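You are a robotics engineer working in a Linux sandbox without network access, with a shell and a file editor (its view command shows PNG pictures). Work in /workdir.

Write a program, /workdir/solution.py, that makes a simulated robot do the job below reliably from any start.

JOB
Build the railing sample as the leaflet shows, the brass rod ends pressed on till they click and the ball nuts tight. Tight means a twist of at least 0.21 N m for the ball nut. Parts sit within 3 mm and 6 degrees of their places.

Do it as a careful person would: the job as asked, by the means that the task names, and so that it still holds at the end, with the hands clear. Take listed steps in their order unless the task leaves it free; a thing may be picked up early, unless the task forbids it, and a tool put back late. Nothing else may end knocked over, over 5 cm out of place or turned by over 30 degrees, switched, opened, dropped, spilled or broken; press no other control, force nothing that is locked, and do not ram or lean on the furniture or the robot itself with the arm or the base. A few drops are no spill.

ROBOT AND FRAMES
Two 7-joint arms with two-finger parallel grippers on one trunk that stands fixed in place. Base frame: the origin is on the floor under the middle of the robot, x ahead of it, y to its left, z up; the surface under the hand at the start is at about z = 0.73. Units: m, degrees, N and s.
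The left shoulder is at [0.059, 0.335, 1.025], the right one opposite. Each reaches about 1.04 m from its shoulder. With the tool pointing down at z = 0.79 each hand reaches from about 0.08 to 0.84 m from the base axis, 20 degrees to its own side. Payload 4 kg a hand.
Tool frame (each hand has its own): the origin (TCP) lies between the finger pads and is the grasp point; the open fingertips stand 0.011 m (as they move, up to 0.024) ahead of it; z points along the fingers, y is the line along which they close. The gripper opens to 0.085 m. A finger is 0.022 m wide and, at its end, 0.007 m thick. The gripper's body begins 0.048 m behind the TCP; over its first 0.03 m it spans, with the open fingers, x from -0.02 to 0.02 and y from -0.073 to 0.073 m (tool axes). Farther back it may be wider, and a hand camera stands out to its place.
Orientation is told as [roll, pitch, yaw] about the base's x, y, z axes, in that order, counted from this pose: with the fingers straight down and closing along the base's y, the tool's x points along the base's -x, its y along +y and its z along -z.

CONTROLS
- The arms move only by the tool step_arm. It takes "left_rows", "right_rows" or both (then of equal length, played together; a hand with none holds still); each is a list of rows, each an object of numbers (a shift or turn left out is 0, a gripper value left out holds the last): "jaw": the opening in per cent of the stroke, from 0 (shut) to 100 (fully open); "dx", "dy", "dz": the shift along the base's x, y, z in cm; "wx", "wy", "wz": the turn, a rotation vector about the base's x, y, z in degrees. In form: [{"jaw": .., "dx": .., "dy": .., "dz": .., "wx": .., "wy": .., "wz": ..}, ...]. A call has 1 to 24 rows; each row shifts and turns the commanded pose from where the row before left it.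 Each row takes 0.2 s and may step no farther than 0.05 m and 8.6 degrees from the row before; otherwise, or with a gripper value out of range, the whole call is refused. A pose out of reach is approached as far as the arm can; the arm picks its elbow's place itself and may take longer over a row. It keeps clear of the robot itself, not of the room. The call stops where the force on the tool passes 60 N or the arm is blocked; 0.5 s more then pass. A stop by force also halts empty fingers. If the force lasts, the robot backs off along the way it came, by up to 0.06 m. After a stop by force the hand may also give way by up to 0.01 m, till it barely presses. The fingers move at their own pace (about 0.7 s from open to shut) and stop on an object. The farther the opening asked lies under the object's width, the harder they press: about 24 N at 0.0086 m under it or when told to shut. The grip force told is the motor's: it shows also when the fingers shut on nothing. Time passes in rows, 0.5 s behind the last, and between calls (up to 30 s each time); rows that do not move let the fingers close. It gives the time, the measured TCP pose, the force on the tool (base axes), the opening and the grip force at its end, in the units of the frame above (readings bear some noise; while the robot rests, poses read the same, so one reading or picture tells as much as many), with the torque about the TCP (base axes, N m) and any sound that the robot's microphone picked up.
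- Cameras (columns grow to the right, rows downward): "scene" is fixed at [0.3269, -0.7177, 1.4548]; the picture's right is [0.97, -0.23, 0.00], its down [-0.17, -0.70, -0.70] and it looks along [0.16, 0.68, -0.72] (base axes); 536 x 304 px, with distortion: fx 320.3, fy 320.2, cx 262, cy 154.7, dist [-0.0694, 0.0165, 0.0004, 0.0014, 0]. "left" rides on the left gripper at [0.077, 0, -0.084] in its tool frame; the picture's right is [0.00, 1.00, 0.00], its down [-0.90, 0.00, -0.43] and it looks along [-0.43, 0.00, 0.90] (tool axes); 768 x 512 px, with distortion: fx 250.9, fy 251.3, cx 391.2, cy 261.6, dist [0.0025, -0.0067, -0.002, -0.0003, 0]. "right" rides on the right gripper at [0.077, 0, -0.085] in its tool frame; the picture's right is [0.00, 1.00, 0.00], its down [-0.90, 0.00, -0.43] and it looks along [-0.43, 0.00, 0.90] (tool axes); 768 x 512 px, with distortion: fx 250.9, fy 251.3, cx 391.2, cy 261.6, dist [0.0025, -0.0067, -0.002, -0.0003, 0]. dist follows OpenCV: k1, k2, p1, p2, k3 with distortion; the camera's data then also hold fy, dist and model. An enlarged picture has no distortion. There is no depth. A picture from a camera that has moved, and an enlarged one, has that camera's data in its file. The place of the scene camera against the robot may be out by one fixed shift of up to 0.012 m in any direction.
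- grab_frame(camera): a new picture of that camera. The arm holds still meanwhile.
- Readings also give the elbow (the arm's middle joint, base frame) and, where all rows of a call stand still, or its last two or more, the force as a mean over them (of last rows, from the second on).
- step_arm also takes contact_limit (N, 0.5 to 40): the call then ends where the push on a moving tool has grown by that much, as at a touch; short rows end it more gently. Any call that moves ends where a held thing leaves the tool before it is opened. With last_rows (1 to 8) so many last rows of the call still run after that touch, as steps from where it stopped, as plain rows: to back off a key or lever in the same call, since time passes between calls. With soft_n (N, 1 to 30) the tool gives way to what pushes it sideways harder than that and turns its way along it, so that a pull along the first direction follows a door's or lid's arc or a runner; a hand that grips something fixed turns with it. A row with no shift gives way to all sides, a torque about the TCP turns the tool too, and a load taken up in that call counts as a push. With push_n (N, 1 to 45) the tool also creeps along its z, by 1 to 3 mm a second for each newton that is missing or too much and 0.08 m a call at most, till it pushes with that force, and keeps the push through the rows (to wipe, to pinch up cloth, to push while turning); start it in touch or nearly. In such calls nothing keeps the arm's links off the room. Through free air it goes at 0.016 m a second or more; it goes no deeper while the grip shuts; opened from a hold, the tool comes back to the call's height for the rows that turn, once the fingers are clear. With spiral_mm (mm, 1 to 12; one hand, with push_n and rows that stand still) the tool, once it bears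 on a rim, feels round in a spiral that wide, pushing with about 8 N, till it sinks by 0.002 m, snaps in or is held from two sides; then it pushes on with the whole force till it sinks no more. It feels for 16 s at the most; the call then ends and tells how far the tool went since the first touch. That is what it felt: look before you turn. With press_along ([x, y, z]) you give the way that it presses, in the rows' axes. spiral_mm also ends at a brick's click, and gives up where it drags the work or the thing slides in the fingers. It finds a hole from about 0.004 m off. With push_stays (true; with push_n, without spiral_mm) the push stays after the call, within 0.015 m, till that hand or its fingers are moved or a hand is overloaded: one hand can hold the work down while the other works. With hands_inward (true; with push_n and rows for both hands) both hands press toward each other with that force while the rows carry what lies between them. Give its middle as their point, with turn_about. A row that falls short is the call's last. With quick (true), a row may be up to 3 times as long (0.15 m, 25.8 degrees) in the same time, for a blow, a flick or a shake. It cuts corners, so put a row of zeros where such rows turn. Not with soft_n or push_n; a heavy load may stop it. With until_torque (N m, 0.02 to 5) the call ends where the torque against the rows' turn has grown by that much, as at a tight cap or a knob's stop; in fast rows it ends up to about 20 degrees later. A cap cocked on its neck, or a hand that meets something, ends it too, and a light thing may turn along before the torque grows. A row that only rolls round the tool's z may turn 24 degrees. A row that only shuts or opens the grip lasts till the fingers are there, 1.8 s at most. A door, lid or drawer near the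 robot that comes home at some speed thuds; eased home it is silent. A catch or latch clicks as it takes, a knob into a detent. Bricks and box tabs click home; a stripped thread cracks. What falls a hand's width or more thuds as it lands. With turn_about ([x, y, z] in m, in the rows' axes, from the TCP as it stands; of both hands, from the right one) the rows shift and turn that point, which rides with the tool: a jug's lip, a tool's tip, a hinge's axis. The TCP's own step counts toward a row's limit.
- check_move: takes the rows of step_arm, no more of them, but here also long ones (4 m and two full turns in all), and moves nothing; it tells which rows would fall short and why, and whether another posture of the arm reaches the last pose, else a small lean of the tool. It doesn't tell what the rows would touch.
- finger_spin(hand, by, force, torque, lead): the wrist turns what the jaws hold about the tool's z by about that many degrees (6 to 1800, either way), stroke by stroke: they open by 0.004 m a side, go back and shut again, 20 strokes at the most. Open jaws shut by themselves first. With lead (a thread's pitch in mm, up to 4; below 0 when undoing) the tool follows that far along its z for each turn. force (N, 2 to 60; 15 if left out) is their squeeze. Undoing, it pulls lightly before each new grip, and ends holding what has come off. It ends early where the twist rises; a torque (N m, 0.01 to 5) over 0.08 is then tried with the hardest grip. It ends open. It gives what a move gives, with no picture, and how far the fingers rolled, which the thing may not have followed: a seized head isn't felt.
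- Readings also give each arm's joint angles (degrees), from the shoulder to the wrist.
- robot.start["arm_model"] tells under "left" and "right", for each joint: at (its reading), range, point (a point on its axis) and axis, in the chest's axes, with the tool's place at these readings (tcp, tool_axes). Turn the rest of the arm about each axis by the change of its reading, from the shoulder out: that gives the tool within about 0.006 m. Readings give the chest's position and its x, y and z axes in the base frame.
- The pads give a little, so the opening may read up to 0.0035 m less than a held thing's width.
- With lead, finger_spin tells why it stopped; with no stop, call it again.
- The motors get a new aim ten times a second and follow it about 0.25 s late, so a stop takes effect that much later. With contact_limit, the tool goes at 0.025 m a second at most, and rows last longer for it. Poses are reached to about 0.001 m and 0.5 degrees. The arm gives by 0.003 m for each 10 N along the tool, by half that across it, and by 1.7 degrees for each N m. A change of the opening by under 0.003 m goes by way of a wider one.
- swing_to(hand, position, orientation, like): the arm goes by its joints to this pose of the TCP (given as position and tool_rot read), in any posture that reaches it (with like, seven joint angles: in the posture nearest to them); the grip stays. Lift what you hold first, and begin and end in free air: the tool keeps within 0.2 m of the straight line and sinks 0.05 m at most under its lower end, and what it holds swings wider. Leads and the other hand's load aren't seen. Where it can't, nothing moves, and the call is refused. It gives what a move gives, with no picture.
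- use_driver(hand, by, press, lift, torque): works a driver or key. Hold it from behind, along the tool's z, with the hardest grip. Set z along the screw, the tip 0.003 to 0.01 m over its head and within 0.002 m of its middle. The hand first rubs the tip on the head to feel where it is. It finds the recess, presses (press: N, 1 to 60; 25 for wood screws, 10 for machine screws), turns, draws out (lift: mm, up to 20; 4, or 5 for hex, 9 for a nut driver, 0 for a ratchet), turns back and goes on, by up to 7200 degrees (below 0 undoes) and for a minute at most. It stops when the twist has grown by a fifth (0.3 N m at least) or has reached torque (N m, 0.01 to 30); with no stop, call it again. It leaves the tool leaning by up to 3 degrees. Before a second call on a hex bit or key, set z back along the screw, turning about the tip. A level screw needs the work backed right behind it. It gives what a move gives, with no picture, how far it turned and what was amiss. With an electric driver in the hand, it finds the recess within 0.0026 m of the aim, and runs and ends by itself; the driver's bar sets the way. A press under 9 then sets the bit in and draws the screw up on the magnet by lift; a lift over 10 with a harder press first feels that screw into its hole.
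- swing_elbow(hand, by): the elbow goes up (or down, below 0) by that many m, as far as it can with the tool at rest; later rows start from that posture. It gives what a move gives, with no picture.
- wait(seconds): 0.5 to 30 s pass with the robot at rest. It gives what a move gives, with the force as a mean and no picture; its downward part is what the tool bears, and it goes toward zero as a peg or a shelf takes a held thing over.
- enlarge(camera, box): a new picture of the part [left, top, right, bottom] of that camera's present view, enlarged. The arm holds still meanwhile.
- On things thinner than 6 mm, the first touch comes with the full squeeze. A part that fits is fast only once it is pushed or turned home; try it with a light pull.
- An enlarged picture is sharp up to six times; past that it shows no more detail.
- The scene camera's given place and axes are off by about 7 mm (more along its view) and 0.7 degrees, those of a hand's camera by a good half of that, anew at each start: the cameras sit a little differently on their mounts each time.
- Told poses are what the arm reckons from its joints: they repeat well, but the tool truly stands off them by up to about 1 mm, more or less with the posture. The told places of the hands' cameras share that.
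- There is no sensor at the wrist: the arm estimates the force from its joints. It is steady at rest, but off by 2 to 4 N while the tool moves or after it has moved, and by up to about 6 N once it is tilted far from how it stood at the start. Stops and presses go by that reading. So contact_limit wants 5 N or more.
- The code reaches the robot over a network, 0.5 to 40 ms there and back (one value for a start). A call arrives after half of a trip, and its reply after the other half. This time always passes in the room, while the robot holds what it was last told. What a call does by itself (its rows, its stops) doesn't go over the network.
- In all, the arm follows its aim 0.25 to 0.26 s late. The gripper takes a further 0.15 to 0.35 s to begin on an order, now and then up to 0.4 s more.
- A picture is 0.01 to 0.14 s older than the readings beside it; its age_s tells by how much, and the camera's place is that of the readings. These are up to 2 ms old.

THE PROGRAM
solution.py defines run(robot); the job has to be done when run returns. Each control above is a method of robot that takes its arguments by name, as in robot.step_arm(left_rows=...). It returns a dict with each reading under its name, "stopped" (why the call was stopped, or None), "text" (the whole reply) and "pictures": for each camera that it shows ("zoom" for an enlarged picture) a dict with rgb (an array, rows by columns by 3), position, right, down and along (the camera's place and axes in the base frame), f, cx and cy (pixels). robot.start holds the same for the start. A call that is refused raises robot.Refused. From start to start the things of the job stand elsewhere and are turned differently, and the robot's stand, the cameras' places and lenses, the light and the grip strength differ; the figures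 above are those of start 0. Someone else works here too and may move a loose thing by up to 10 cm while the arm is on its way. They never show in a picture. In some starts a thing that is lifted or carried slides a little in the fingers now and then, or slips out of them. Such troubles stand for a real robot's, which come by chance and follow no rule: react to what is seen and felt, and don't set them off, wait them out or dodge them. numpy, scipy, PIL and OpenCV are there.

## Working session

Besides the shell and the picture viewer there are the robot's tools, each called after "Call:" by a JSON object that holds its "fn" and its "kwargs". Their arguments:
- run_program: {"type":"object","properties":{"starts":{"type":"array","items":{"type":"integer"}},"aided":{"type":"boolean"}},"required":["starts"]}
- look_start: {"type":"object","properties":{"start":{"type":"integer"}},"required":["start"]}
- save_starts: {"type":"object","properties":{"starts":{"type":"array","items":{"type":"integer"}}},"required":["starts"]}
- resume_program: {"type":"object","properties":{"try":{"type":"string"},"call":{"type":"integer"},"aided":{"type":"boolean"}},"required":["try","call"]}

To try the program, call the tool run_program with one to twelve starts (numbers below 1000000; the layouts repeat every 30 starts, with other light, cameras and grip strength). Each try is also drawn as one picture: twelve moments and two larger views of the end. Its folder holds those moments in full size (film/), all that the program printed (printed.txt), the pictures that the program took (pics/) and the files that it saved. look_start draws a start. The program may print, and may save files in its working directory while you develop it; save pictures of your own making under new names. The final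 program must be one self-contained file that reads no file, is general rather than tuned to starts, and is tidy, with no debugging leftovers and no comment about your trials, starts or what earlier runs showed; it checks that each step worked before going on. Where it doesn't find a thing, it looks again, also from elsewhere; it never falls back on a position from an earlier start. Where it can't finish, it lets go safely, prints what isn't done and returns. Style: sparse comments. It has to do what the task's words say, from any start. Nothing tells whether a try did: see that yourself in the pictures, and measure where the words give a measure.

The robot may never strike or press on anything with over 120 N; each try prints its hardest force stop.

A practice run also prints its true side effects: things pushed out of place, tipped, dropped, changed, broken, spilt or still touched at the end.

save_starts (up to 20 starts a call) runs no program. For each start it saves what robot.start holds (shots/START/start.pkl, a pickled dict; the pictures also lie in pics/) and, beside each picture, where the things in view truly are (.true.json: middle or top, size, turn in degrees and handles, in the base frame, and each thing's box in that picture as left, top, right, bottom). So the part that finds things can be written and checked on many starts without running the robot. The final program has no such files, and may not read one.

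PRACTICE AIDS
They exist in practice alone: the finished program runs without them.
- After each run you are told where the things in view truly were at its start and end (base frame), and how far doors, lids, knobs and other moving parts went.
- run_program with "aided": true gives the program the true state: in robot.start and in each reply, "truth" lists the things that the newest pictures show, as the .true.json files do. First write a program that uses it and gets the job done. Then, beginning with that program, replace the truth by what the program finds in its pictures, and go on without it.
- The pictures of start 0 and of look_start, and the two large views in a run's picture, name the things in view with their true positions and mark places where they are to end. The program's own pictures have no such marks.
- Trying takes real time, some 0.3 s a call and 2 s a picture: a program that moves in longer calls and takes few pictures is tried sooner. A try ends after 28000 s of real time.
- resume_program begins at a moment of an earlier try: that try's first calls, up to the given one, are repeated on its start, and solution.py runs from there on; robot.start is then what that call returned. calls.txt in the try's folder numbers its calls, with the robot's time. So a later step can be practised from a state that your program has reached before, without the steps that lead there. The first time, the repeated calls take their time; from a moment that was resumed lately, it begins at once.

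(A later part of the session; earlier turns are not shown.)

```bash
cd /workdir; cat dev/k_job.py
```

```text
# Grips in the part's frame: the tool's lean, and where the fingertips lie (mm). The spare ones only serve to set a part down anew.
GRIPS = {'post': [(0, 0, 134), (45, 0, 95), (65, 5, 105)], 'cover': [(40, 2.4, 7.9)], 'rod': [(110, 4.5, 16.8), (110, 2.5, 16)],
         'end': [(30, 5.5, 6.5), (45, 2, 8.5)], 'neck': [(0, 0, 1), (15, 2.6, 3.8), (30, 5.5, 6.5), (45, 4, 8.5)],
         'rail': [(0, 0, 2), (20, 0, 6)], 'washer': [(0, 0, 0.2), (20, 7, 3.8)], 'nut': [(0, 0, 14)]}
SPARE_GRIPS = {'post': [(30, 5, 125), (-62, -5, 105), (62, 5, 70)], 'end': [(0, 0, 2)], 'nut': [(25, 4.5, 15.5), (45, 6.5, 18.6)],
               'cover': [(0, 0, 1), (20, 0, 5), (-90, -8, 6), (90, 8, 6), (-140, -2.4, 6.1), (135, 2.4, 5.7)],
               'washer': [(35, 7, 6.5), (-90, -7, 3), (90, 7, 3), (-140, -7, 1.5), (135, 7.5, 0.6)]}
# Tilts at which a part may be set down, the best first; a flat one falls on its foot from a slant.
TILTS = {kind: [tilt for tilt, _ in RESTS[kind]] for kind in PARTS} | dict.fromkeys(('cover', 'washer', 'rail'), [0, 30, 55, 72, 90])
PERIODS = {'post': 180, 'cover': 90, 'rail': 180}
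ENTRIES = {'post': 0.038, 'cover': POST_TOP, 'rod': ROD_LENGTH, 'end': 0.009}
PUSH = pose([-0.0146, 0, -0.0237], aim(0, 110))
ROD_STOP = 0.028
NUT_TURN, NUT_TRAVEL, TIGHT = 2190, 0.0076, 0.21
# How far short of its place a part that is let go on its way may come to rest.
HALTS = {'cover': (0, POST_TOP), 'rod': np.linspace(0, 0.18, 13), 'end': (0, 0.003, 0.006), 'nut': (0, NUT_TRAVEL / 2, NUT_TRAVEL)}
Grip = namedtuple('Grip', 'cost T width gap lift proper')
Plan = namedtuple('Plan', 'cost arm thing grip options')


def grips(kind, spare=False):
    """The grips that are made for a kind, each with a wide and a narrow gap beside the part."""
    for rank, (lean, x, z) in enumerate(SPARE_GRIPS.get(kind, []) * spare + GRIPS[kind]):
        T = pose([x * MM, 0, z * MM], aim(0, lean)) @ pose(-fingertip(WIDTHS[kind]) * Z)
        for yaw, (cost, gap) in product({'post': (0, 90), 'rail': (90,)}.get(kind, (0,)), ((0, 0.016), (5, 0.009))):
            cost += rank * (1 if kind == 'post' else 3)
            yield Grip(cost, pose(R=turn(Z, yaw)) @ T, WIDTHS[kind], gap, (6 if spare else 2) * MM, True)


def makeshifts(thing):
    """Grips from above on a part however it lies: square to a long one, across any side of a small one."""
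    heading = np.degrees(np.arctan2(*np.linalg.svd(thing.cloud[:, :2] - thing.middle[:2], full_matrices=False)[2][0, ::-1]))
    yaws = heading + np.arange(0, 360, 180 if thing.shape.radius > 0.05 else 15)
    for yaw, lean, share, depth in product(yaws, (0, 20, -20), (0.5, 0.35, 0.65, 0.2, 0.8), (0.9, 0.75, 0.58)):
        cloud = thing.cloud @ aim(yaw)
        x = cloud[:, 0].min() + share * np.ptp(cloud[:, 0])
        band = cloud[np.abs(cloud[:, 0] - x) < 0.011]
        low, (_, width, height) = band.min(axis=0), np.ptp(band, axis=0)
        if width < 0.066:
            tips = pose(aim(yaw) @ [x, low[1] + width / 2, low[2] + min(depth * height, 0.028)], aim(yaw, lean))
            cost = width / MM / 2 + abs(lean) / 4 + 30 * abs(share - 0.5) + 15 * (1 - depth)
            yield Grip(cost, inv(thing.T) @ tips @ pose(-fingertip(width) * Z), width, 0.012, MM, False)


def alike(kind, T):
    """The poses in which a part lies just the same."""
    if kind not in PERIODS:
        T = T @ pose(R=turn(Z, np.degrees(np.arctan2(-T[2, 1], -T[2, 0]))))
    faces = [T, T @ about(SHAPES[kind].middle, turn(Y, 180))] if kind in ('neck', 'rail') else [T]
    return [face @ pose(R=turn(Z, angle)) for face in faces for angle in range(0, 360, PERIODS.get(kind, 30 if abs(T[2, 2]) > 0.7 else 15))]


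def nearest(kind, T, reference):
    """The like pose that is turned least from the reference."""
    T = max(alike(kind, T), key=lambda U: np.trace(U[:3, :3].T @ reference[:3, :3]))
    if kind in PERIODS:
        return T
    R = T[:3, :3].T @ reference[:3, :3]
    return T @ pose(R=turn(Z, np.degrees(np.arctan2(R[1, 0] - R[0, 1], R[0, 0] + R[1, 1]))))


def strain(arm, poses):
    """How awkward it is for the arm to work through these poses; infinite if it can't."""
    T = poses[0]
    ease = arm.ease(poses[[0, -1]]).min() if T[2, 2] < -0.35 and abs(T[2, 1]) < 0.72 else 0
    return max(15 - ease, 0) + 25 * abs(T[2, 1]) if ease > 3 else np.inf


def easiest(options):
    """The least strain among (strain, option) pairs, and the options that come near it."""
    least = min((cost for cost, _ in options), default=np.inf)
    return least, [option for cost, option in options if cost < least + 4]


def regrip(view, tool, thing):
    """The pose of a held part in the tool's frame, as a picture shows it; it can only sink and swivel between the pads."""
    shape, T, pads, hinge = thing.shape, tool @ thing.grip, tool @ pose(0.012 * Z), tool[:3, 1]
    steady = fit([view], shape, T, pads, (0.5, 0.3, 0.5, 0.1, 0.4, 0.1), (1.6, 1.2, 0.9, 0.6))
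    angles = [0] if thing.kind == 'end' else np.arange(-9, 9.1, 0.3 if shape.radius > 0.05 else 1)
    aside = unit(np.cross(hinge, Z))
    shifts = (grid((5, 0.4), (1.3, 0.4)) + [3.5, 0]) @ [np.cross(hinge, aside), aside] * MM
    slid = seek([view], shape, [about(pads[:3, 3], turn(hinge, angle)) @ T for angle in angles], shifts, 0.4 * MM)
    slid = fit([view], shape, slid, pads, (0.5, 0.3, 0.5, 0.1, 1, 0.1), (1.2, 0.9, 0.6))
    return inv(tool) @ (slid if support([view], shape, slid) > support([view], shape, steady) + 0.1 else steady)


class Job(Bench):
    def __init__(self, robot):
        super().__init__(robot)
        self.slack = set()

    def picks(self, arm, thing, grip):
        """Clear ways to take this grip, each as the hover, the tool's pose below it and the part's pose."""
        racks = [other for other in self.fixtures if other.kind == 'rack' and thing.kind == 'rod']
        obstacles, top, options = self.cloud(*racks, *[thing] * grip.proper), thing.cloud[:, 2].max(), []
        hand, shut = hand_shape(round((grip.width + grip.gap) / MM)), hand_shape(round(grip.width / MM))
        local = np.vstack([hand.cloud, hand.vertices, shut.vertices])
        for T in alike(thing.kind, thing.T) if grip.proper else [thing.T]:
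            points = apply(T @ grip.T, local)
            rise = max((self.ground.height(points) + np.where(local[:, 2] > -0.015, 0.3 * MM, 6 * MM) - points[:, 2]).max(), 0)
            height = max(top - points[:, 2].min() + 0.025, 0.05)
            poses = np.array([shifted(T @ grip.T, (rise + z) * Z) for z in np.linspace(height, 0, 5)])
            cost = strain(arm, poses) if rise <= grip.lift else np.inf
            if cost < np.inf and (room := hand.clearance(poses, obstacles, 0.008)) > (2.5 if grip.proper else 1) * MM:
                options.append((cost + (rise + 0.008 - room) / MM, (poses[0], poses[-1], T)))
        return easiest(options)

    def placings(self, arm, thing, grip, targets, way, entry):
        """Clear ways to bring the part to one of the targets in this grip, each as the hover and the tool's last pose."""
        hand, obstacles, options = hand_shape(round(grip.width / MM) + 16), self.cloud(thing), []
        short = ROD_STOP if thing.kind == 'rod' and entry else 0.0
        sinking, gap = (0, 2.5 * MM) if grip.proper else (0.012, MM)
        for D in [T @ grip.T for target in targets for T in alike(thing.kind, target)]:
            if D[2, 2] < 0:
                poses = np.array([shifted(D, -way * d) for d in np.linspace(entry + 0.025, short + 0.007, 6)])
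                sunk = max(MAT - 2 * MM - apply(D, hand.vertices)[:, 2].min(), 0)
                cost = strain(arm, poses) + 3 * sunk / MM if sunk <= sinking else np.inf
                if cost < np.inf and hand.clearance(poses, obstacles, 0.004) > gap:
                    options.append((cost, (poses[0], shifted(D, -way * short))))
        return easiest(options)

    def ways_to_place(self, arm, course):
        """The like for the part in the hand, as it sits there."""
        return self.placings(arm, arm.held, Grip(0, inv(arm.held.grip), arm.held.width, 0, 0, False), *course)[1]

    def approach(self, kind, index):
        """A part's place, the way along which it goes there, and how far before it the part is still free."""
        target = self.place(kind, index)
        free = ENTRIES[kind] if kind in ('post', 'rod', 'end') else STUD_TOP - STACK[kind]
        return [target], target[:3, 2] * (1 if kind == 'rod' else -1), free

    def aside(self, thing, arms, tilt):
        """The like for setting a part down where these arms can reach it; one that must lie is turned to suit the last of them."""
        kind, spins = thing.kind, (0, 90) if thing.kind == 'post' and tilt else (0,)
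        yaws = np.arange(0, 360 if tilt else PERIODS.get(kind, 1), 45) + np.random.uniform(0, 45)
        poses = [T for yaw in yaws for T in self.free_spots(arms, thing, turn(Z, yaw) @ turn(Y, tilt))]
        if tilt > 75:
            poses = [T for T in poses if any(self.picks(arms[-1], Thing(kind, T), grip)[1] for grip in grips(kind, True))] or poses
        return [T @ pose(R=turn(Z, spin)) for T in poses for spin in spins], -Z, 0.0

    def plan(self, arm, thing, course, choices):
        """The least awkward of these grips in which the arm can both pick the part up and take it on its course."""
        best = Plan(np.inf, arm, thing, None, None)
        for grip in sorted(choices, key=lambda grip: grip.cost):
            if best.cost > grip.cost + 2:
                cost, options = self.picks(arm, thing, grip)
                cost += grip.cost
                if cost < best.cost:
                    cost += self.placings(arm, thing, grip, *course)[0]
                    best = min(best, Plan(cost, arm, thing, grip, options), key=lambda plan: plan.cost)
        return best if best.options else None

    def pick(self, plan, views):
        _, arm, thing, grip, options = plan
        kind = thing.kind
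        arm.open(grip.width + grip.gap)
        hover, G, T = options[arm.travel([option[:2] for option in options], self.obstacles(arm))]
        view = arm.photo(thing.box(0.015)).among(self.others(thing))
        views, thing.failures = views[-3:] + [view], thing.failures + 1
        seen = weigh(views, kind, T, 0 if thing.plain else 2, close=True)
        actual = nearest(kind, seen.T, T)
        astray = np.linalg.norm(seen.middle - thing.middle) > 0.004
        if astray or np.trace(actual[:3, :3].T @ T[:3, :3]) < 2.97:
            actual = T
        there = view.agreement(thing.shape, actual, grid((1.5, 0.5), (1.5, 0.5), None) * MM)[0].max() > DOUBTFUL + 0.05
        doubt = not there or astray and seen.score > thing.score
        if doubt and thing.failures % 3 or kind == 'post' and drilled(views, actual) is not actual:
            thing.plain = False
            raise Setback(f'the {kind} does not lie as it seemed to')
        G, thing.T = actual @ inv(T) @ G, actual
        arm.settle(shifted(G, min(hover[2, 3] - G[2, 3] - 0.02, 0.05) * Z), 0.6 * MM)
        if not self.advance(arm, G, -Z, 1.5 * MM, 0.0):
            self.unseen = np.vstack([self.unseen, apply(arm.T, [[0, y * (arm.read('opening') / 2 + 0.004), 0.022] for y in (1, -1)])])
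            thing.plain = False
            raise Setback(f'the fingers met something beside the {kind}')
        arm.open(0)
        thing.width = grip.width if grip.proper else float(arm.read('opening'))
        if not arm.holds(thing.width):
            thing.plain = False
            raise Setback(f'the fingers missed the {kind}')
        off = inv(thing.T @ grip.T) @ arm.T
        thing.grip = inv(grip.T @ pose(off[:3, 3] * [1, 0, 1], turn(Y, np.degrees(rotvec(off[:3, :3])[1]))))
        if kind == 'washer' and abs(thing.T[2, 3] - RAISED) < 2 * MM:
            self.fixtures.append(Thing('block', shifted(thing.T, -0.012 * Z)))
        self.loose.remove(thing)
        arm.held, thing.failures, way_out, thing.way_out = thing, 0, thing.way_out, LIFT
        arm.shift(way_out, step=0.01)

    def advance(self, arm, T, way, within, beyond=2 * MM, limit=8):
        """Feels along a way till the tool is at this pose; tells whether it got there."""
        gap = (T[:3, 3] - arm.T[:3, 3]) @ way
        for _ in range(4):
            arm.shift(way * (gap + beyond), step=0.004, contact_limit=limit)
            before, gap = gap, (T[:3, 3] - arm.T[:3, 3]) @ way
            if gap < within or before - gap < 1.5 * MM:
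                break
        return gap < within

    def carry(self, arm, targets, way, entry):
        """Takes the held part to just before one of the targets; gives the part's pose there."""
        thing, options = arm.held, self.ways_to_place(arm, (targets, way, entry))
        if not options:
            raise Setback(f'the {thing.kind} cannot be placed in this grip')
        hover, _ = options[arm.travel(options, self.obstacles(arm))]
        return shifted(hover @ thing.grip, way * (entry + 0.025))

    def aim_at(self, arm, target, way, distance):
        """Looks how the part sits in the fingers and lines it up this far before the target; gives the tool's last pose."""
        thing = arm.held
        thing.T = arm.T @ thing.grip
        thing.grip = regrip(arm.photo(thing.box(0.012)).among(self.things), arm.T, thing)
        D = nearest(thing.kind, target, arm.T @ thing.grip) @ inv(thing.grip)
        if arm.miss(shifted(D, -way * (distance + 0.02))) > 0.004:
            arm.line(shifted(D, -way * (distance + 0.02)), step=0.01)
        arm.settle(shifted(D, -way * distance))
        return D

    def release(self, arm):
        thing, arm.held = arm.held, None
        thing.T = arm.T @ thing.grip
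        arm.open(thing.width + 0.016)
        return thing

    def withdraw(self, arm):
        arm.shift(-0.03 * arm.T[:3, 2], step=0.015)

    def set_down(self, arm, course):
        D = self.aim_at(arm, self.carry(arm, *course), -Z, 0.012)
        self.advance(arm, D, -Z, 0.5 * MM, 3 * MM, 6)
        thing = self.release(arm)
        thing.T = D @ thing.grip
        thing.plain = abs(thing.T[2, 2] - np.cos(np.radians(TILTS[thing.kind][0]))) < 0.05
        self.loose.append(thing)
        arm.shift(0.04 * Z, step=0.015)

    def restage(self, thing, taker):
        """Stands a part that rests oddly or is hard to get at on a clear spot, or at least lays it there."""
        for source in (lambda: grips(thing.kind, True), lambda: makeshifts(thing)):
            for tilt, arm in product(TILTS[thing.kind], self.nearest_arms(thing.middle)):
                course = self.aside(thing, (arm, taker), tilt)
                if self.plan(arm, thing, course, source()):
                    views = self.inspect(arm, thing)
                    if plan := self.plan(arm, thing, course, source()):
                        self.pick(plan, views)
                        return self.set_down(arm, course)
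        thing.plain, thing.failures = False, thing.failures + 2 * (thing.score < SURE)
        raise Setback(f'there is no way to grip the {thing.kind}')

    def candidates(self, kind):
< truncated lines 252-259 >
...  raise Setback(f'no {kind} was found')
        return [part for part in parts if inside(self.plate, part.cloud).max() > -3 * MM] or parts

    def fetch(self, kind, index):
        """Picks up a part of this kind in a grip that suits its place; gives the arm."""
        parts, course = self.candidates(kind), self.approach(kind, index)
        first = parts[0]
        able = {'rod': [self.left], 'end': [self.right]}.get(kind) or self.nearest_arms(first.middle)
        for _ in range(5):
            if not first.plain:
                self.inspect(self.nearest_arms(first.middle)[0], first)
            plans = [plan for part in parts for arm in able if part.plain and (plan := self.plan(arm, part, course, grips(kind)))]
            if not plans:
                self.restage(first, min(able, key=lambda arm: min(self.placings(arm, first, grip, *course)[0] for grip in grips(kind))))
                continue
            _, arm, thing, *_ = min(plans, key=lambda plan: plan.cost + 2 * (plan.arm is not self.gauged) - 5 * plan.thing.score)
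            if self.gauged is not arm:
                self.gauge(arm)
            views, course = self.inspect(arm, thing), self.approach(kind, index)
            if thing.plain and (plan := self.plan(arm, thing, course, grips(kind))):
                self.pick(plan, views)
                return arm
        raise Setback(f'the {kind} cannot be gripped as it lies')

    def enter(self, arm, D, way):
        """Feels on to this pose and tells whether the part went in; a nut must also sink with its first turn."""
        kind = arm.held.kind
        if not self.advance(arm, D, way, 6 * MM if kind == 'rod' else 2 * MM):
            return False
        if kind == 'nut':
            angle = arm.span(1)
            arm.roll(angle, NUT_TRAVEL * angle / NUT_TURN)
            if arm.T[2, 3] - D[2, 3] + NUT_TRAVEL * angle / NUT_TURN > 1.6 * MM:
                arm.roll(-angle, -NUT_TRAVEL * angle / NUT_TURN)
                return False
        return True

    def seat(self, arm, kind, index):
        """Slides the held part onto its spigot, post or stud, or into its holes."""
        targets, way, free = self.approach(kind, index)
        target = self.carry(arm, targets, way, free)
        if kind == 'nut':
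            arm.wind_back()
        short = {'rod': ROD_STOP, 'nut': NUT_TRAVEL}.get(kind, 0.0)
        for offset in (0, np.cross(way, np.random.normal(0, MM, 3))):
            D = shifted(self.aim_at(arm, shifted(target, offset), way, free + 0.004), -way * short)
            if kind == 'cover':
                self.advance(arm, shifted(D, -way * (POST_TOP + 0.004)), way, MM, 0.0)
            if self.enter(arm, D, way):
                return
            if kind != 'rod':
                arm.play([REST] * 2, push_n=8, spiral_mm=3, press_along=way.tolist())
                if self.enter(arm, D, way):
                    return
            arm.shift(way * ((D[:3, 3] - arm.T[:3, 3]) @ way + short - free - 0.024), step=0.01)
        raise Setback(f'the {kind} would not go home')

    def push_rod(self, index, out=0.0):
        """Brings the shut left fingers against the head of a rod that stands out so far; gives how far it then does."""
        arm, rod = self.left, self.place('rod', index)
        D, way = rod @ PUSH, rod[:3, 2]
        start = shifted(D, -way * (out + 0.013))
        self.parked.discard(arm)
        arm.open(0)
        arm.travel([[start, D]], self.obstacles(arm))
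        arm.settle(start, 0.6 * MM)
        self.advance(arm, D, way, 2 * MM, 3 * MM)
        return (D - arm.T)[:3, 3] @ way

    def thread(self, index):
        """Grips a rod between the posts and lifts its drooping tip into the far hole."""
        arm, rod, options = self.left, self.place('rod', index), []
        way, obstacles = rod[:3, 2], self.cloud(self.built['rod', index])
        arm.open(0.026)
        for roll, lean, along in product(range(-40, 41, 10), (80, 95, 110), (0.115, 0.1)):
            G = shifted(rod, -2 * MM * Z) @ pose(along * Z, turn(Z, roll)) @ pose(6 * MM * X, aim(0, lean)) @ pose(-fingertip(0.01) * Z)
            poses = np.array([shifted(G, 0.016 * way)] + [shifted(G, -G[:3, 2] * d) for d in np.linspace(0, 0.08, 5)])[::-1]
            if arm.hand.clearance(poses, obstacles, 0.008) > 5 * MM and strain(arm, poses) < np.inf:
                options.append(poses[[0, -2]])
        if not options:
            raise Setback('the rod cannot be reached between the posts')
        hover, G = options[arm.travel(options, self.obstacles(arm))]
        arm.line(G, step=0.01, contact_limit=8)
        arm.settle(G, 0.6 * MM)
        arm.open(0)
        for lift in (2, 3.5, 0.5, 5) if arm.holds(WIDTHS['rod']) else ():
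            arm.settle(shifted(G, (lift * Z - 2 * way) * MM), 0.6 * MM)
            if self.advance(arm, shifted(G, 0.016 * way), way, 3 * MM, 0.0, 6):
                break
        arm.open(0.026)
        arm.line(hover, step=0.02)

    def drive(self, index):
        """Pushes a rod home that stands out of the near post."""
        rod, target = self.built['rod', index], self.place('rod', index)
        way = target[:3, 2]
        self.use(self.left)
        for _ in range(3):
            out = self.push_rod(index, (target - rod.T)[:3, 3] @ way)
            rod.T = shifted(target, -way * out)
            self.left.shift(-0.04 * way)
            if out < 2 * MM:
                return
            if 0.02 < out < 0.046:
                self.thread(index)
        raise Setback('the rod would not go home')

    def squeeze(self, way, distance):
        step = dict(zip(('dx', 'dy', 'dz'), (100 * distance * way).tolist()))
        self.link.call('step_arm', right_rows=[step, REST, REST], left_rows=[{key: -value for key, value in step.items()}, REST, REST])

    def click(self, index):
        """Presses the held end onto its pin while the left hand backs the rod."""
        left, right = self.arms
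        targets, way, free = self.approach('end', index)
        target = self.carry(right, targets, way, free)
        for _ in range(2):
            if self.push_rod(index, 0.01) > 3 * MM:
                raise Setback('the rod is not home')
            backed, D = left.T[:3, 3], self.aim_at(right, target, way, free + 0.004)

            def gap():
                return (D[:3, 3] - right.T[:3, 3] + left.T[:3, 3] - backed) @ way

            right.shift(way * (free + 0.004), step=0.002, contact_limit=7)
            if gap() > 0.005:
                right.play([REST] * 2, push_n=6, spiral_mm=3, press_along=way.tolist())
            steps = 1
            while 'snap' not in self.link.heard and steps < 8 and gap() < 0.005:
                self.squeeze(way, MM)
                steps += 1
            self.squeeze(way, MM)
            self.squeeze(way, -steps * MM)
            if 'snap' in self.link.heard:
                self.built['end', index] = self.release(right)
                self.withdraw(right)
                left.shift(0.04 * way)
                return
            right.shift(-way * 0.028, step=0.01)
        raise Setback('the end would not click')

    def twist(self, arm):
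        """The mean torque against short turns of the tool."""
        torques = []
        for _ in range(7):
            arm.play([{'wz': -6.0}] + [REST] * 3)
            torques.append(arm.read('wrist_torque')[2])
        return np.mean(torques[1:])

    def regrasp(self, arm):
        arm.open(0.05)
        arm.wind_back()
        arm.open(0)
        if not arm.holds(WIDTHS['nut']):
            raise Setback('the nut came off its stud')

    def tighten(self, index):
        """Runs a nut down and turns on till the fingers slip on it."""
        nut, grip = self.built['nut', index], next(grips('nut'))
        self.slack.add(index)
        for arm in sorted(self.arms, key=lambda arm: arm is not self.active):
            if options := self.placings(arm, nut, grip, [nut.T], -Z, 0.006)[1]:
                break
        else:
            raise Setback('the nut cannot be reached')
        self.use(arm)
        arm.open(0.05)
        hover, G = options[arm.travel(options, self.obstacles(arm))]
        arm.settle(hover, 0.6 * MM)
        if not self.advance(arm, G, -Z, 1.5 * MM, 0.0):
            raise Setback('the fingers met something beside the nut')
        turned, travel = 270, max(nut.T[2, 3] - self.place('nut', index)[2, 3], 0)
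        for extra in (200, 500, 1200, 2200):
            while turned < NUT_TURN + extra:
                self.regrasp(arm)
                angle = max(min(arm.span(1), NUT_TURN + extra - turned), 20)
                sink = min(NUT_TRAVEL * angle / NUT_TURN, travel)
                arm.roll(angle, sink)
                turned, travel = turned + angle, travel - sink
            if arm.span(1) < 60:
                self.regrasp(arm)
                arm.roll(60)
            gripped = self.twist(arm)
            arm.open(0.05)
            arm.roll(-60)
            arm.roll(18)
            if gripped - self.twist(arm) >= TIGHT:
                self.slack.discard(index)
                break
        self.withdraw(arm)

    def mount(self, kind, index):
        """Fetches a part and lets it go in its place; a rod or a nut is then only started."""
        self.link.heard = ''
        arm = self.fetch(kind, index)
        if kind == 'end':
            return self.click(index)
        self.seat(arm, kind, index)
        thing = self.built[kind, index] = self.release(arm)
        thing.T = self.short_of(kind, index, (self.place(kind, index) - thing.T)[:3, 3] @ self.approach(kind, index)[1])
        if kind == 'rod':
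            arm.shift(-0.04 * thing.T[:3, 2])
        else:
            self.withdraw(arm)

    def sides(self):
        """Pictures of the sample from one side and then from the other."""
        arm = self.active
        yield self.gauge(arm)
        yield self.gauge(arm, (150, 180, 210) if np.cos(coordinates(arm.T)[5]) > 0 else (330, 0, 30))

    def short_of(self, kind, index, distance):
        return shifted(self.place(kind, index), -distance * self.approach(kind, index)[1])

    def halts(self, kind, index):
        """The part in each pose in which it may rest on its way in; a rod droops to one side or the other."""
        target = self.place(kind, index)
        droops = [about(apply(target, 0.015 * Z), turn(target[:3, 1], angle)) for angle in ((-1.6, 0, 1.6) if kind == 'rod' else (0,))]
        return [Thing(kind, droop @ self.short_of(kind, index, distance)) for distance in HALTS.get(kind, (0,)) for droop in droops]

    def trace(self, kind, index):
        """A part that was lost close to its place may be in it, or have come to rest on the way there."""
        cloud, unseen = np.vstack([guess.cloud for guess in self.halts(kind, index)]), self.unseen
        if kind not in self.missed or np.linalg.norm((cloud - self.missed[kind])[:, :2], axis=1).min() > 0.05:
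            return
        try:
            self.unseen = np.vstack([unseen, cloud])
            views = list(self.sides())
        finally:
            self.unseen = unseen
        score, thing = max(((self.shown(view, guess), guess) for guess in self.halts(kind, index) for view in views), key=lambda pair: pair[0])
        if score > DOUBTFUL + 0.05:
            del self.missed[kind]
            if kind == 'cover' and thing.middle[2] > 0.85 or kind == 'end' and 'snap' not in self.link.heard:
                thing.way_out = 0.06 * thing.T[:3, 2]
                self.loose.append(thing)
            else:
                thing.T = self.short_of(kind, index, 0.18) if kind == 'rod' else thing.T
                self.built[kind, index] = thing

    def let_go(self, arm):
        """Sets the held part down on a clear spot, or failing that wherever it first bears."""
        self.use(arm)
        for tilt in TILTS[arm.held.kind]:
            course = self.aside(arm.held, [arm], tilt)
            if self.ways_to_place(arm, course):
                with suppress(Setback):
                    return self.set_down(arm, course)
                break
        if arm.held and arm.holds(arm.held.width):
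            with suppress(Setback):
                arm.shift([0, 0, TABLE - arm.T[2, 3]], step=0.004, contact_limit=6)
        if arm.held:
            self.lose(self.release(arm))
            arm.shift(0.04 * Z, step=0.015)

    def recover(self):
        """Empties the hands and takes them clear."""
        self.link.call('wait', seconds=1)
        self.gauged = None
        for arm in sorted(set(self.arms) - self.parked, key=lambda arm: bool(arm.held)):
            if arm.held and not arm.holds(arm.held.width):
                self.lose(arm.held)
                arm.held = None
            if arm.held:
                self.let_go(arm)
            else:
                arm.open(min(arm.read('opening') + 0.016, 0.085))
                if arm.clearance(arm.T[None], self.cloud()) < 0.015:
                    self.withdraw(arm)

    def install(self, kind, index):
        key, self.phantoms = (kind, index), []
        for attempt in range(12):
            try:
                if attempt:
                    self.recover()
                    self.trace(kind, index)
                if key not in self.built:
                    self.mount(kind, index)
                if kind == 'rod':
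                    self.drive(index)
                if kind == 'nut':
                    self.tighten(index)
                if any(self.shown(view, self.built[key]) > DOUBTFUL for view in self.sides()):
                    return
                raise Setback('it does not show in its place')
            except Setback as setback:
                print(f'{kind} {index + 1}: {setback}')
                if key in self.built:
                    self.lose(self.built.pop(key))
        raise Setback(f'{kind} {index + 1} could not be fitted')

    def build(self):
        self.explore()
        for _ in range(3):
            for post in [thing for thing in self.loose if thing.kind == 'post' and thing.score < SURE]:
                with suppress(Setback):
                    self.inspect(self.nearest_arms(post.middle)[0], post)
            if 'post' not in self.lacking():
                break
            self.hunt('post')
        self.unseen = np.empty((0, 3))
        for kind, count in PARTS.items():
            for index in range(count):
                self.install(kind, index)


def run(robot):
    job = Job(robot)
    try:
        job.build()
    except Setback as setback:
        print(setback)
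        with suppress(Setback):
            job.recover()
    for arm in job.arms:
        with suppress(Setback):
            job.park(arm)
    undone = [f'{kind} {index + 1}' for kind, count in PARTS.items() for index in range(count) if (kind, index) not in job.built]
    undone += [f'nut {index + 1} tight' for index in job.slack if ('nut', index) in job.built]
    print('not done: ' + ', '.join(undone) if undone else 'the sample is built')
```

```bash
cd /workdir; sed -n 248,262p dev/k_job.py; cat dev/k_bench.py
```

```text
        thing.plain, thing.failures = False, thing.failures + 2 * (thing.score < SURE)
        raise Setback(f'there is no way to grip the {thing.kind}')

    def candidates(self, kind):
        """The loose parts of a kind, the surest first; one that has come to lie on the plate goes before all."""
        for thing in [thing for thing in self.loose if thing.failures > 4]:
            self.dismiss(thing)
        if kind in self.missed or not any(thing.kind == kind for thing in self.loose):
            self.hunt(kind)
        parts = sorted((thing for thing in self.loose if thing.kind == kind), key=lambda part: part.failures - part.score - part.plain)
        if not parts:
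            raise Setback(f'no {kind} was found')
        return [part for part in parts if inside(self.plate, part.cloud).max() > -3 * MM] or parts

    def fetch(self, kind, index):


YAWS = tuple(range(0, 360, 30))
STACK = {'cover': 0.0, 'neck': POST_TOP, 'rail': 0.1643, 'washer': 0.1843, 'nut': 0.193}
SURE, DOUBTFUL = 0.42, 0.25
SQUARE = {'cover': 0.66, 'washer': 0.6, 'neck': 0.72, 'end': 0.72, 'rail': 0.62, 'rod': 0.45}
CEILING = grid((0.5, 0.02), (0.8, 0.02), None) + [0.65, 0, 0.95]


class Bench:
    """What is known of the bench, and the looking that keeps it up to date."""

    def __init__(self, robot):
        self.link = Link(robot)
        self.arms = self.left, self.right = Arm(self.link, 'left'), Arm(self.link, 'right')
        self.plate = self.mat = self.ground = self.active = self.gauged = None
        self.fixtures, self.loose, self.built = [], [], {}
        self.missed, self.phantoms = {}, []
        self.unseen = np.vstack([CEILING, CEILING[CEILING[:, 0] > 0.78] + 0.05 * Z])
        self.parked = set()

    @property
    def things(self):
        return self.fixtures + self.loose + list(self.built.values())

    def others(self, *things):
        return [other for other in self.things if other not in things]

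    def cloud(self, *but):
        return np.vstack([self.unseen] + [thing.cloud for thing in self.others(*but)])

    def obstacles(self, arm):
        other = self.arms[arm is self.left]
        return np.vstack([self.cloud(), apply(other.T, other.hand.cloud)])

    def park(self, arm):
        if arm not in self.parked:
            side = arm.chain.outward
            arm.travel([[pose([0.28, side * 0.56, 1.1], aim(side * yaw))] for yaw in range(-90, 210, 30)], self.obstacles(arm))
            self.parked.add(arm)

    def use(self, arm):
        self.park(self.arms[arm is self.left])
        self.parked.discard(arm)
        self.active = arm

    def nearest_arms(self, point):
        return sorted(self.arms, key=lambda arm: np.linalg.norm(arm.chain.shoulder - point) - 0.12 * (arm is self.active))

    def look(self, arm, points, distance, yaws=YAWS, lean=0, subjects=()):
        """Takes the camera to a place that shows the points and gives its picture, or None if there is no such place."""
        middle, obstacles = (points.min(axis=0) + points.max(axis=0)) / 2, self.obstacles(arm)
        tall = [thing for thing in self.others(*subjects) if thing.middle[2] > middle[2] + 0.03 and subjects]
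        for far in distance * np.array([1, 1.3, 1.7]):
            poses = [T for T in arm.viewpoints(middle, far, yaws, lean) if arm.clearance(T[None], obstacles) > 0.02 and not any(
                thing.shape.hides(apply(inv(thing.T) @ T, arm.camera[:3, 3]), apply(inv(thing.T), middle[None]))[0] for thing in tall)]
            if poses:
                arm.travel([[T] for T in poses], obstacles)
                return arm.photo(points)
        return None

    def circle(self, arm, points, distance, subjects=()):
        """Pictures of the points from up to three sides."""
        yaws = YAWS
        for _ in range(3):
            view = self.look(arm, points, distance, yaws, 10, subjects) if yaws else None
            if view is None:
                return
            yield view
            yaws = [yaw for yaw in yaws if np.cos(np.radians(yaw) - coordinates(arm.T)[5]) < 0.2]

    def find_plate(self):
        plate = spot_plate([View(picture) for picture in self.link.robot.start['pictures'].values()])
        for arm, yaw in product(self.arms, (0, 180)):
            if plate is None:
                self.use(arm)
                view = self.look(arm, rect(0.25, 0.35, PLATE, 0.5), 0.45, [yaw])
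                plate = spot_plate([view]) if view else None
        if plate is None:
            raise Setback('the base plate was not found')
        return plate

    def tiles(self, arm, centre, offsets, distance=0.42):
        """Pictures of this arm's half of the bench."""
        side = arm.chain.outward
        views = [self.look(arm, rect(0.3, 0.19, MAT, centre[0], centre[1] + side * y), distance, [side * 90]) for y in offsets]
        return [view for view in views if view]

    def tune(self, arm, plate):
        """Calibrates the arm's camera on the plate; gives the plate's pose and pictures of the bench."""
        self.use(arm)
        arm.open(0.085)
        side, corners = arm.chain.outward, Thing('plate', plate).box(0.02)
        yaws = np.arange(0, 360, 90) * side
        views = [self.look(arm, corners, 0.38 if yaw % 180 == 0 else 0.34, [yaw]) for yaw in yaws]
        fingers, tool = arm.photo(apply(arm.T, rect(0.02, 0.075, 0.0))), arm.T
        fingers.blockers = []
        tiles = self.tiles(arm, plate[:3, 3], (0.0, 0.17, 0.33, 0.5) if side > 0 else (0.05, 0.22, 0.39, 0.56))
        views = [view for view in views if view]
        arm.mount, plate, quality = calibrate(views + tiles[:2], fingers, tool, plate)
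        for view in views + tiles:
            view.T = view.told @ arm.mount
        return (plate, tiles) if quality > 0.35 else (spot_plate(views + tiles), None)

    def explore(self):
        plate, views = self.find_plate(), []
        for arm in self.arms:
            for _ in range(3):
                seen, tiles = self.tune(arm, plate)
                plate = plate if seen is None else seen
                if tiles:
                    break
            else:
                raise Setback('the base plate was not made out')
            views += tiles
        self.plate = Thing('plate', plate)
        self.mat, leaflet = furnish(views, plate)
        self.ground, self.fixtures = Ground(self.mat, self.plate), [self.plate, leaflet]
        wanted = {kind: count for kind, count in PARTS.items() if kind != 'rod'} | {'full rack': 1, 'block': 2}
        for thing in self.chart(views).search(wanted, self.things):
            if thing.kind == 'full rack':
                self.fixtures.append(Thing('rack', thing.T))
                self.loose += [Thing('rod', thing.T @ slot, thing.score) for slot in SLOTS]
            else:
                (self.loose if thing.kind in PARTS else self.fixtures).append(thing)

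    def chart(self, views, centre=None, half=0.16):
        low, high = self.mat.middle[:2] - [0.205, 0.68], self.mat.middle[:2] + [0.38, 0.68]
        if centre is not None:
            low, high = np.maximum(low, centre[:2] - half), np.minimum(high, centre[:2] + half)
        return Chart([view.among([]) for view in views], self.ground, low, high)

    def lacking(self):
        counts = {kind: count - sum(thing.kind == kind for thing in self.things) for kind, count in PARTS.items()}
        return {kind: count for kind, count in counts.items() if count > 0}

    def lose(self, thing):
        self.loose = [other for other in self.loose if other is not thing]
        self.missed.setdefault(thing.kind, np.r_[thing.middle[:2], MAT])

    def dismiss(self, thing):
        """Takes a thing for a false sighting, which the next searches pass over."""
        self.lose(thing)
        self.phantoms.append(thing)

    def hunt(self, kind):
        """Looks for a missing part, first where it was missed and then all over the bench."""
        spot, known = self.missed.pop(kind, None), self.others(self.plate) + self.phantoms
        if spot is not None:
            arm = self.nearest_arms(spot)[0]
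            self.use(arm)
            half = 0.13 + SHAPES[kind].radius
            views = list(self.circle(arm, rect(half, half, MAT, *spot[:2]), 0.3))
            found = self.chart(views, spot, half).search({kind: 1}, known) if views else []
            if found and found[0].score > 0.3:
                self.loose += found
                return
        views, jitter = [], np.random.uniform(-0.05, 0.05, 2)
        for arm in self.nearest_arms(self.plate.middle):
            self.use(arm)
            views += self.tiles(arm, self.plate.middle[:2] + jitter, (0.07, 0.24, 0.41, 0.58))
        self.loose += self.chart(views).search(self.lacking(), known)

    def inspect(self, arm, thing):
        """Looks closely at a loose part, brings its pose up to date and gives the pictures."""
        self.use(arm)
        views, seen = [], None
        for view in self.circle(arm, thing.box(0.02), 0.18 + thing.shape.radius, [thing]):
            views.append(view.among(self.others(thing)))
            if thing.plain:
                seen = weigh(views, thing.kind, thing.T, close=True)
                if seen.score > SQUARE.get(thing.kind, SURE):
                    break
        else:
            guesses = filter(None, [seen, study(views, thing, self.ground)] if views else [])
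            seen = max(guesses, key=lambda guess: guess.merit, default=None)
        if seen is None or seen.score < np.clip(0.7 * thing.score, DOUBTFUL, SURE):
            (self.dismiss if thing.score < SURE else self.lose)(thing)
            raise Setback(f'the {thing.kind} is not where it seemed to be')
        thing.T, thing.score, thing.plain = seen.T, seen.score, seen.plain
        return views

    def place(self, kind, index):
        """Where a part belongs in the sample as it stands."""
        if kind == 'post':
            return self.plate.T @ pose([0, SPAN * (1 - 2 * index), 0], turn(Z, 90))
        posts = [self.built['post', k].T for k in (0, 1)]
        if kind in ('cover', 'neck', 'washer', 'nut'):
            return posts[index] @ pose(STACK[kind] * Z)
        left, right = (apply(post, (STACK[kind] if kind == 'rail' else HOLES[index]) * Z) for post in posts)
        along = unit(right - left)
        across = unit(np.cross(Z, along))
        if kind == 'rail':
            return pose((left + right) / 2, np.c_[-across, along, np.cross(along, across)])
        return pose(left - 0.015 * along if kind == 'rod' else right + 0.0155 * along, np.c_[np.cross(across, along), across, along])

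    def gauge(self, arm, yaws=(0, 30, 150, 180, 210, 330)):
        """Measures where the plate and its posts stand and gives the picture."""
        self.use(arm)
        plate = self.plate
        for margin in (0.0, 0.11):
            box = apply(plate.T, np.vstack([rect(0.045 + margin, 0.135 + margin, 0), rect(0.025, 0.13, 0.21 if self.built else 0.04)]))
            view = self.look(arm, box, 0.32, yaws, 10)
            if view is None:
                raise Setback('there is no view of the plate')
            frame = [(thing.shape, inv(plate.T) @ thing.T) for thing in self.things if thing is plate or thing.kind == 'post' and thing not in self.loose]
            T = locate(view.among(self.others(plate) if not margin else []), frame, plate.T, 0.008 + margin)
            if T is not None:
                break
        else:
            raise Setback('the plate is not where it was')
        move, plate.T = T @ inv(plate.T), T
        for thing in self.built.values():
            thing.T = move @ thing.T
        for (kind, index), thing in self.built.items():
            if kind == 'post':
                T = self.place(kind, index)
                thing.T = fit([view.among(self.others(thing))], thing.shape, T, T, (0.3, 0.3, 0.1, 0.4, 0.4, 0.6), (2.5, 1.5, 1, 0.7))
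            else:
                thing.T = self.place(kind, index)
        self.gauged = arm
        return view

    def shown(self, view, thing):
        """How well a picture shows the thing in its place."""
        view.among(self.others(thing))
        T = fit([view], thing.shape, thing.T, pose(thing.middle), (0.6, 0.6, 0.3, 0.3, 0.3, 0.5), (1.5, 1))
        return support([view], thing.shape, T)

    def free_spots(self, arms, thing, R):
        """The two best poses in which a part that is turned so lies clear on the mat, in easy reach of these arms."""
        spots, points = apply(self.mat.T, grid((0.17, 0.02), (0.41, 0.02), None)), self.cloud(thing)
        footprint = apply(resting(thing.shape, R, np.zeros(2), MAT), thing.shape.cloud)[:, :2]
        footprints = spots[:, None, :2] + np.unique(footprint.round(2), axis=0)
        low, tall = (cKDTree(cloud[:, :2]).query(footprints)[0].min(axis=1) for cloud in (points, points[points[:, 2] > 0.82]))
        room = np.minimum.reduce([low, tall - 0.04, inside(self.mat, footprints).min(axis=1) + 0.01])
        ease = np.min([arm.ease([pose(spot + 0.15 * Z, DOWN) for spot in spots]) for arm in arms], axis=0)
        merit = np.minimum(room, 0.06) + np.minimum(ease, 30) * MM + np.minimum(inside(self.mat, spots), 0.12) / 3
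        chosen = []
        for k in np.argsort(-merit):
            if room[k] > 0.012 and ease[k] > 10 and len(chosen) < 2 and all(np.linalg.norm(spots[k] - other) > 0.1 for other in chosen):
                chosen.append(spots[k])
        return [resting(thing.shape, R, spot[:2], MAT) for spot in chosen]
```

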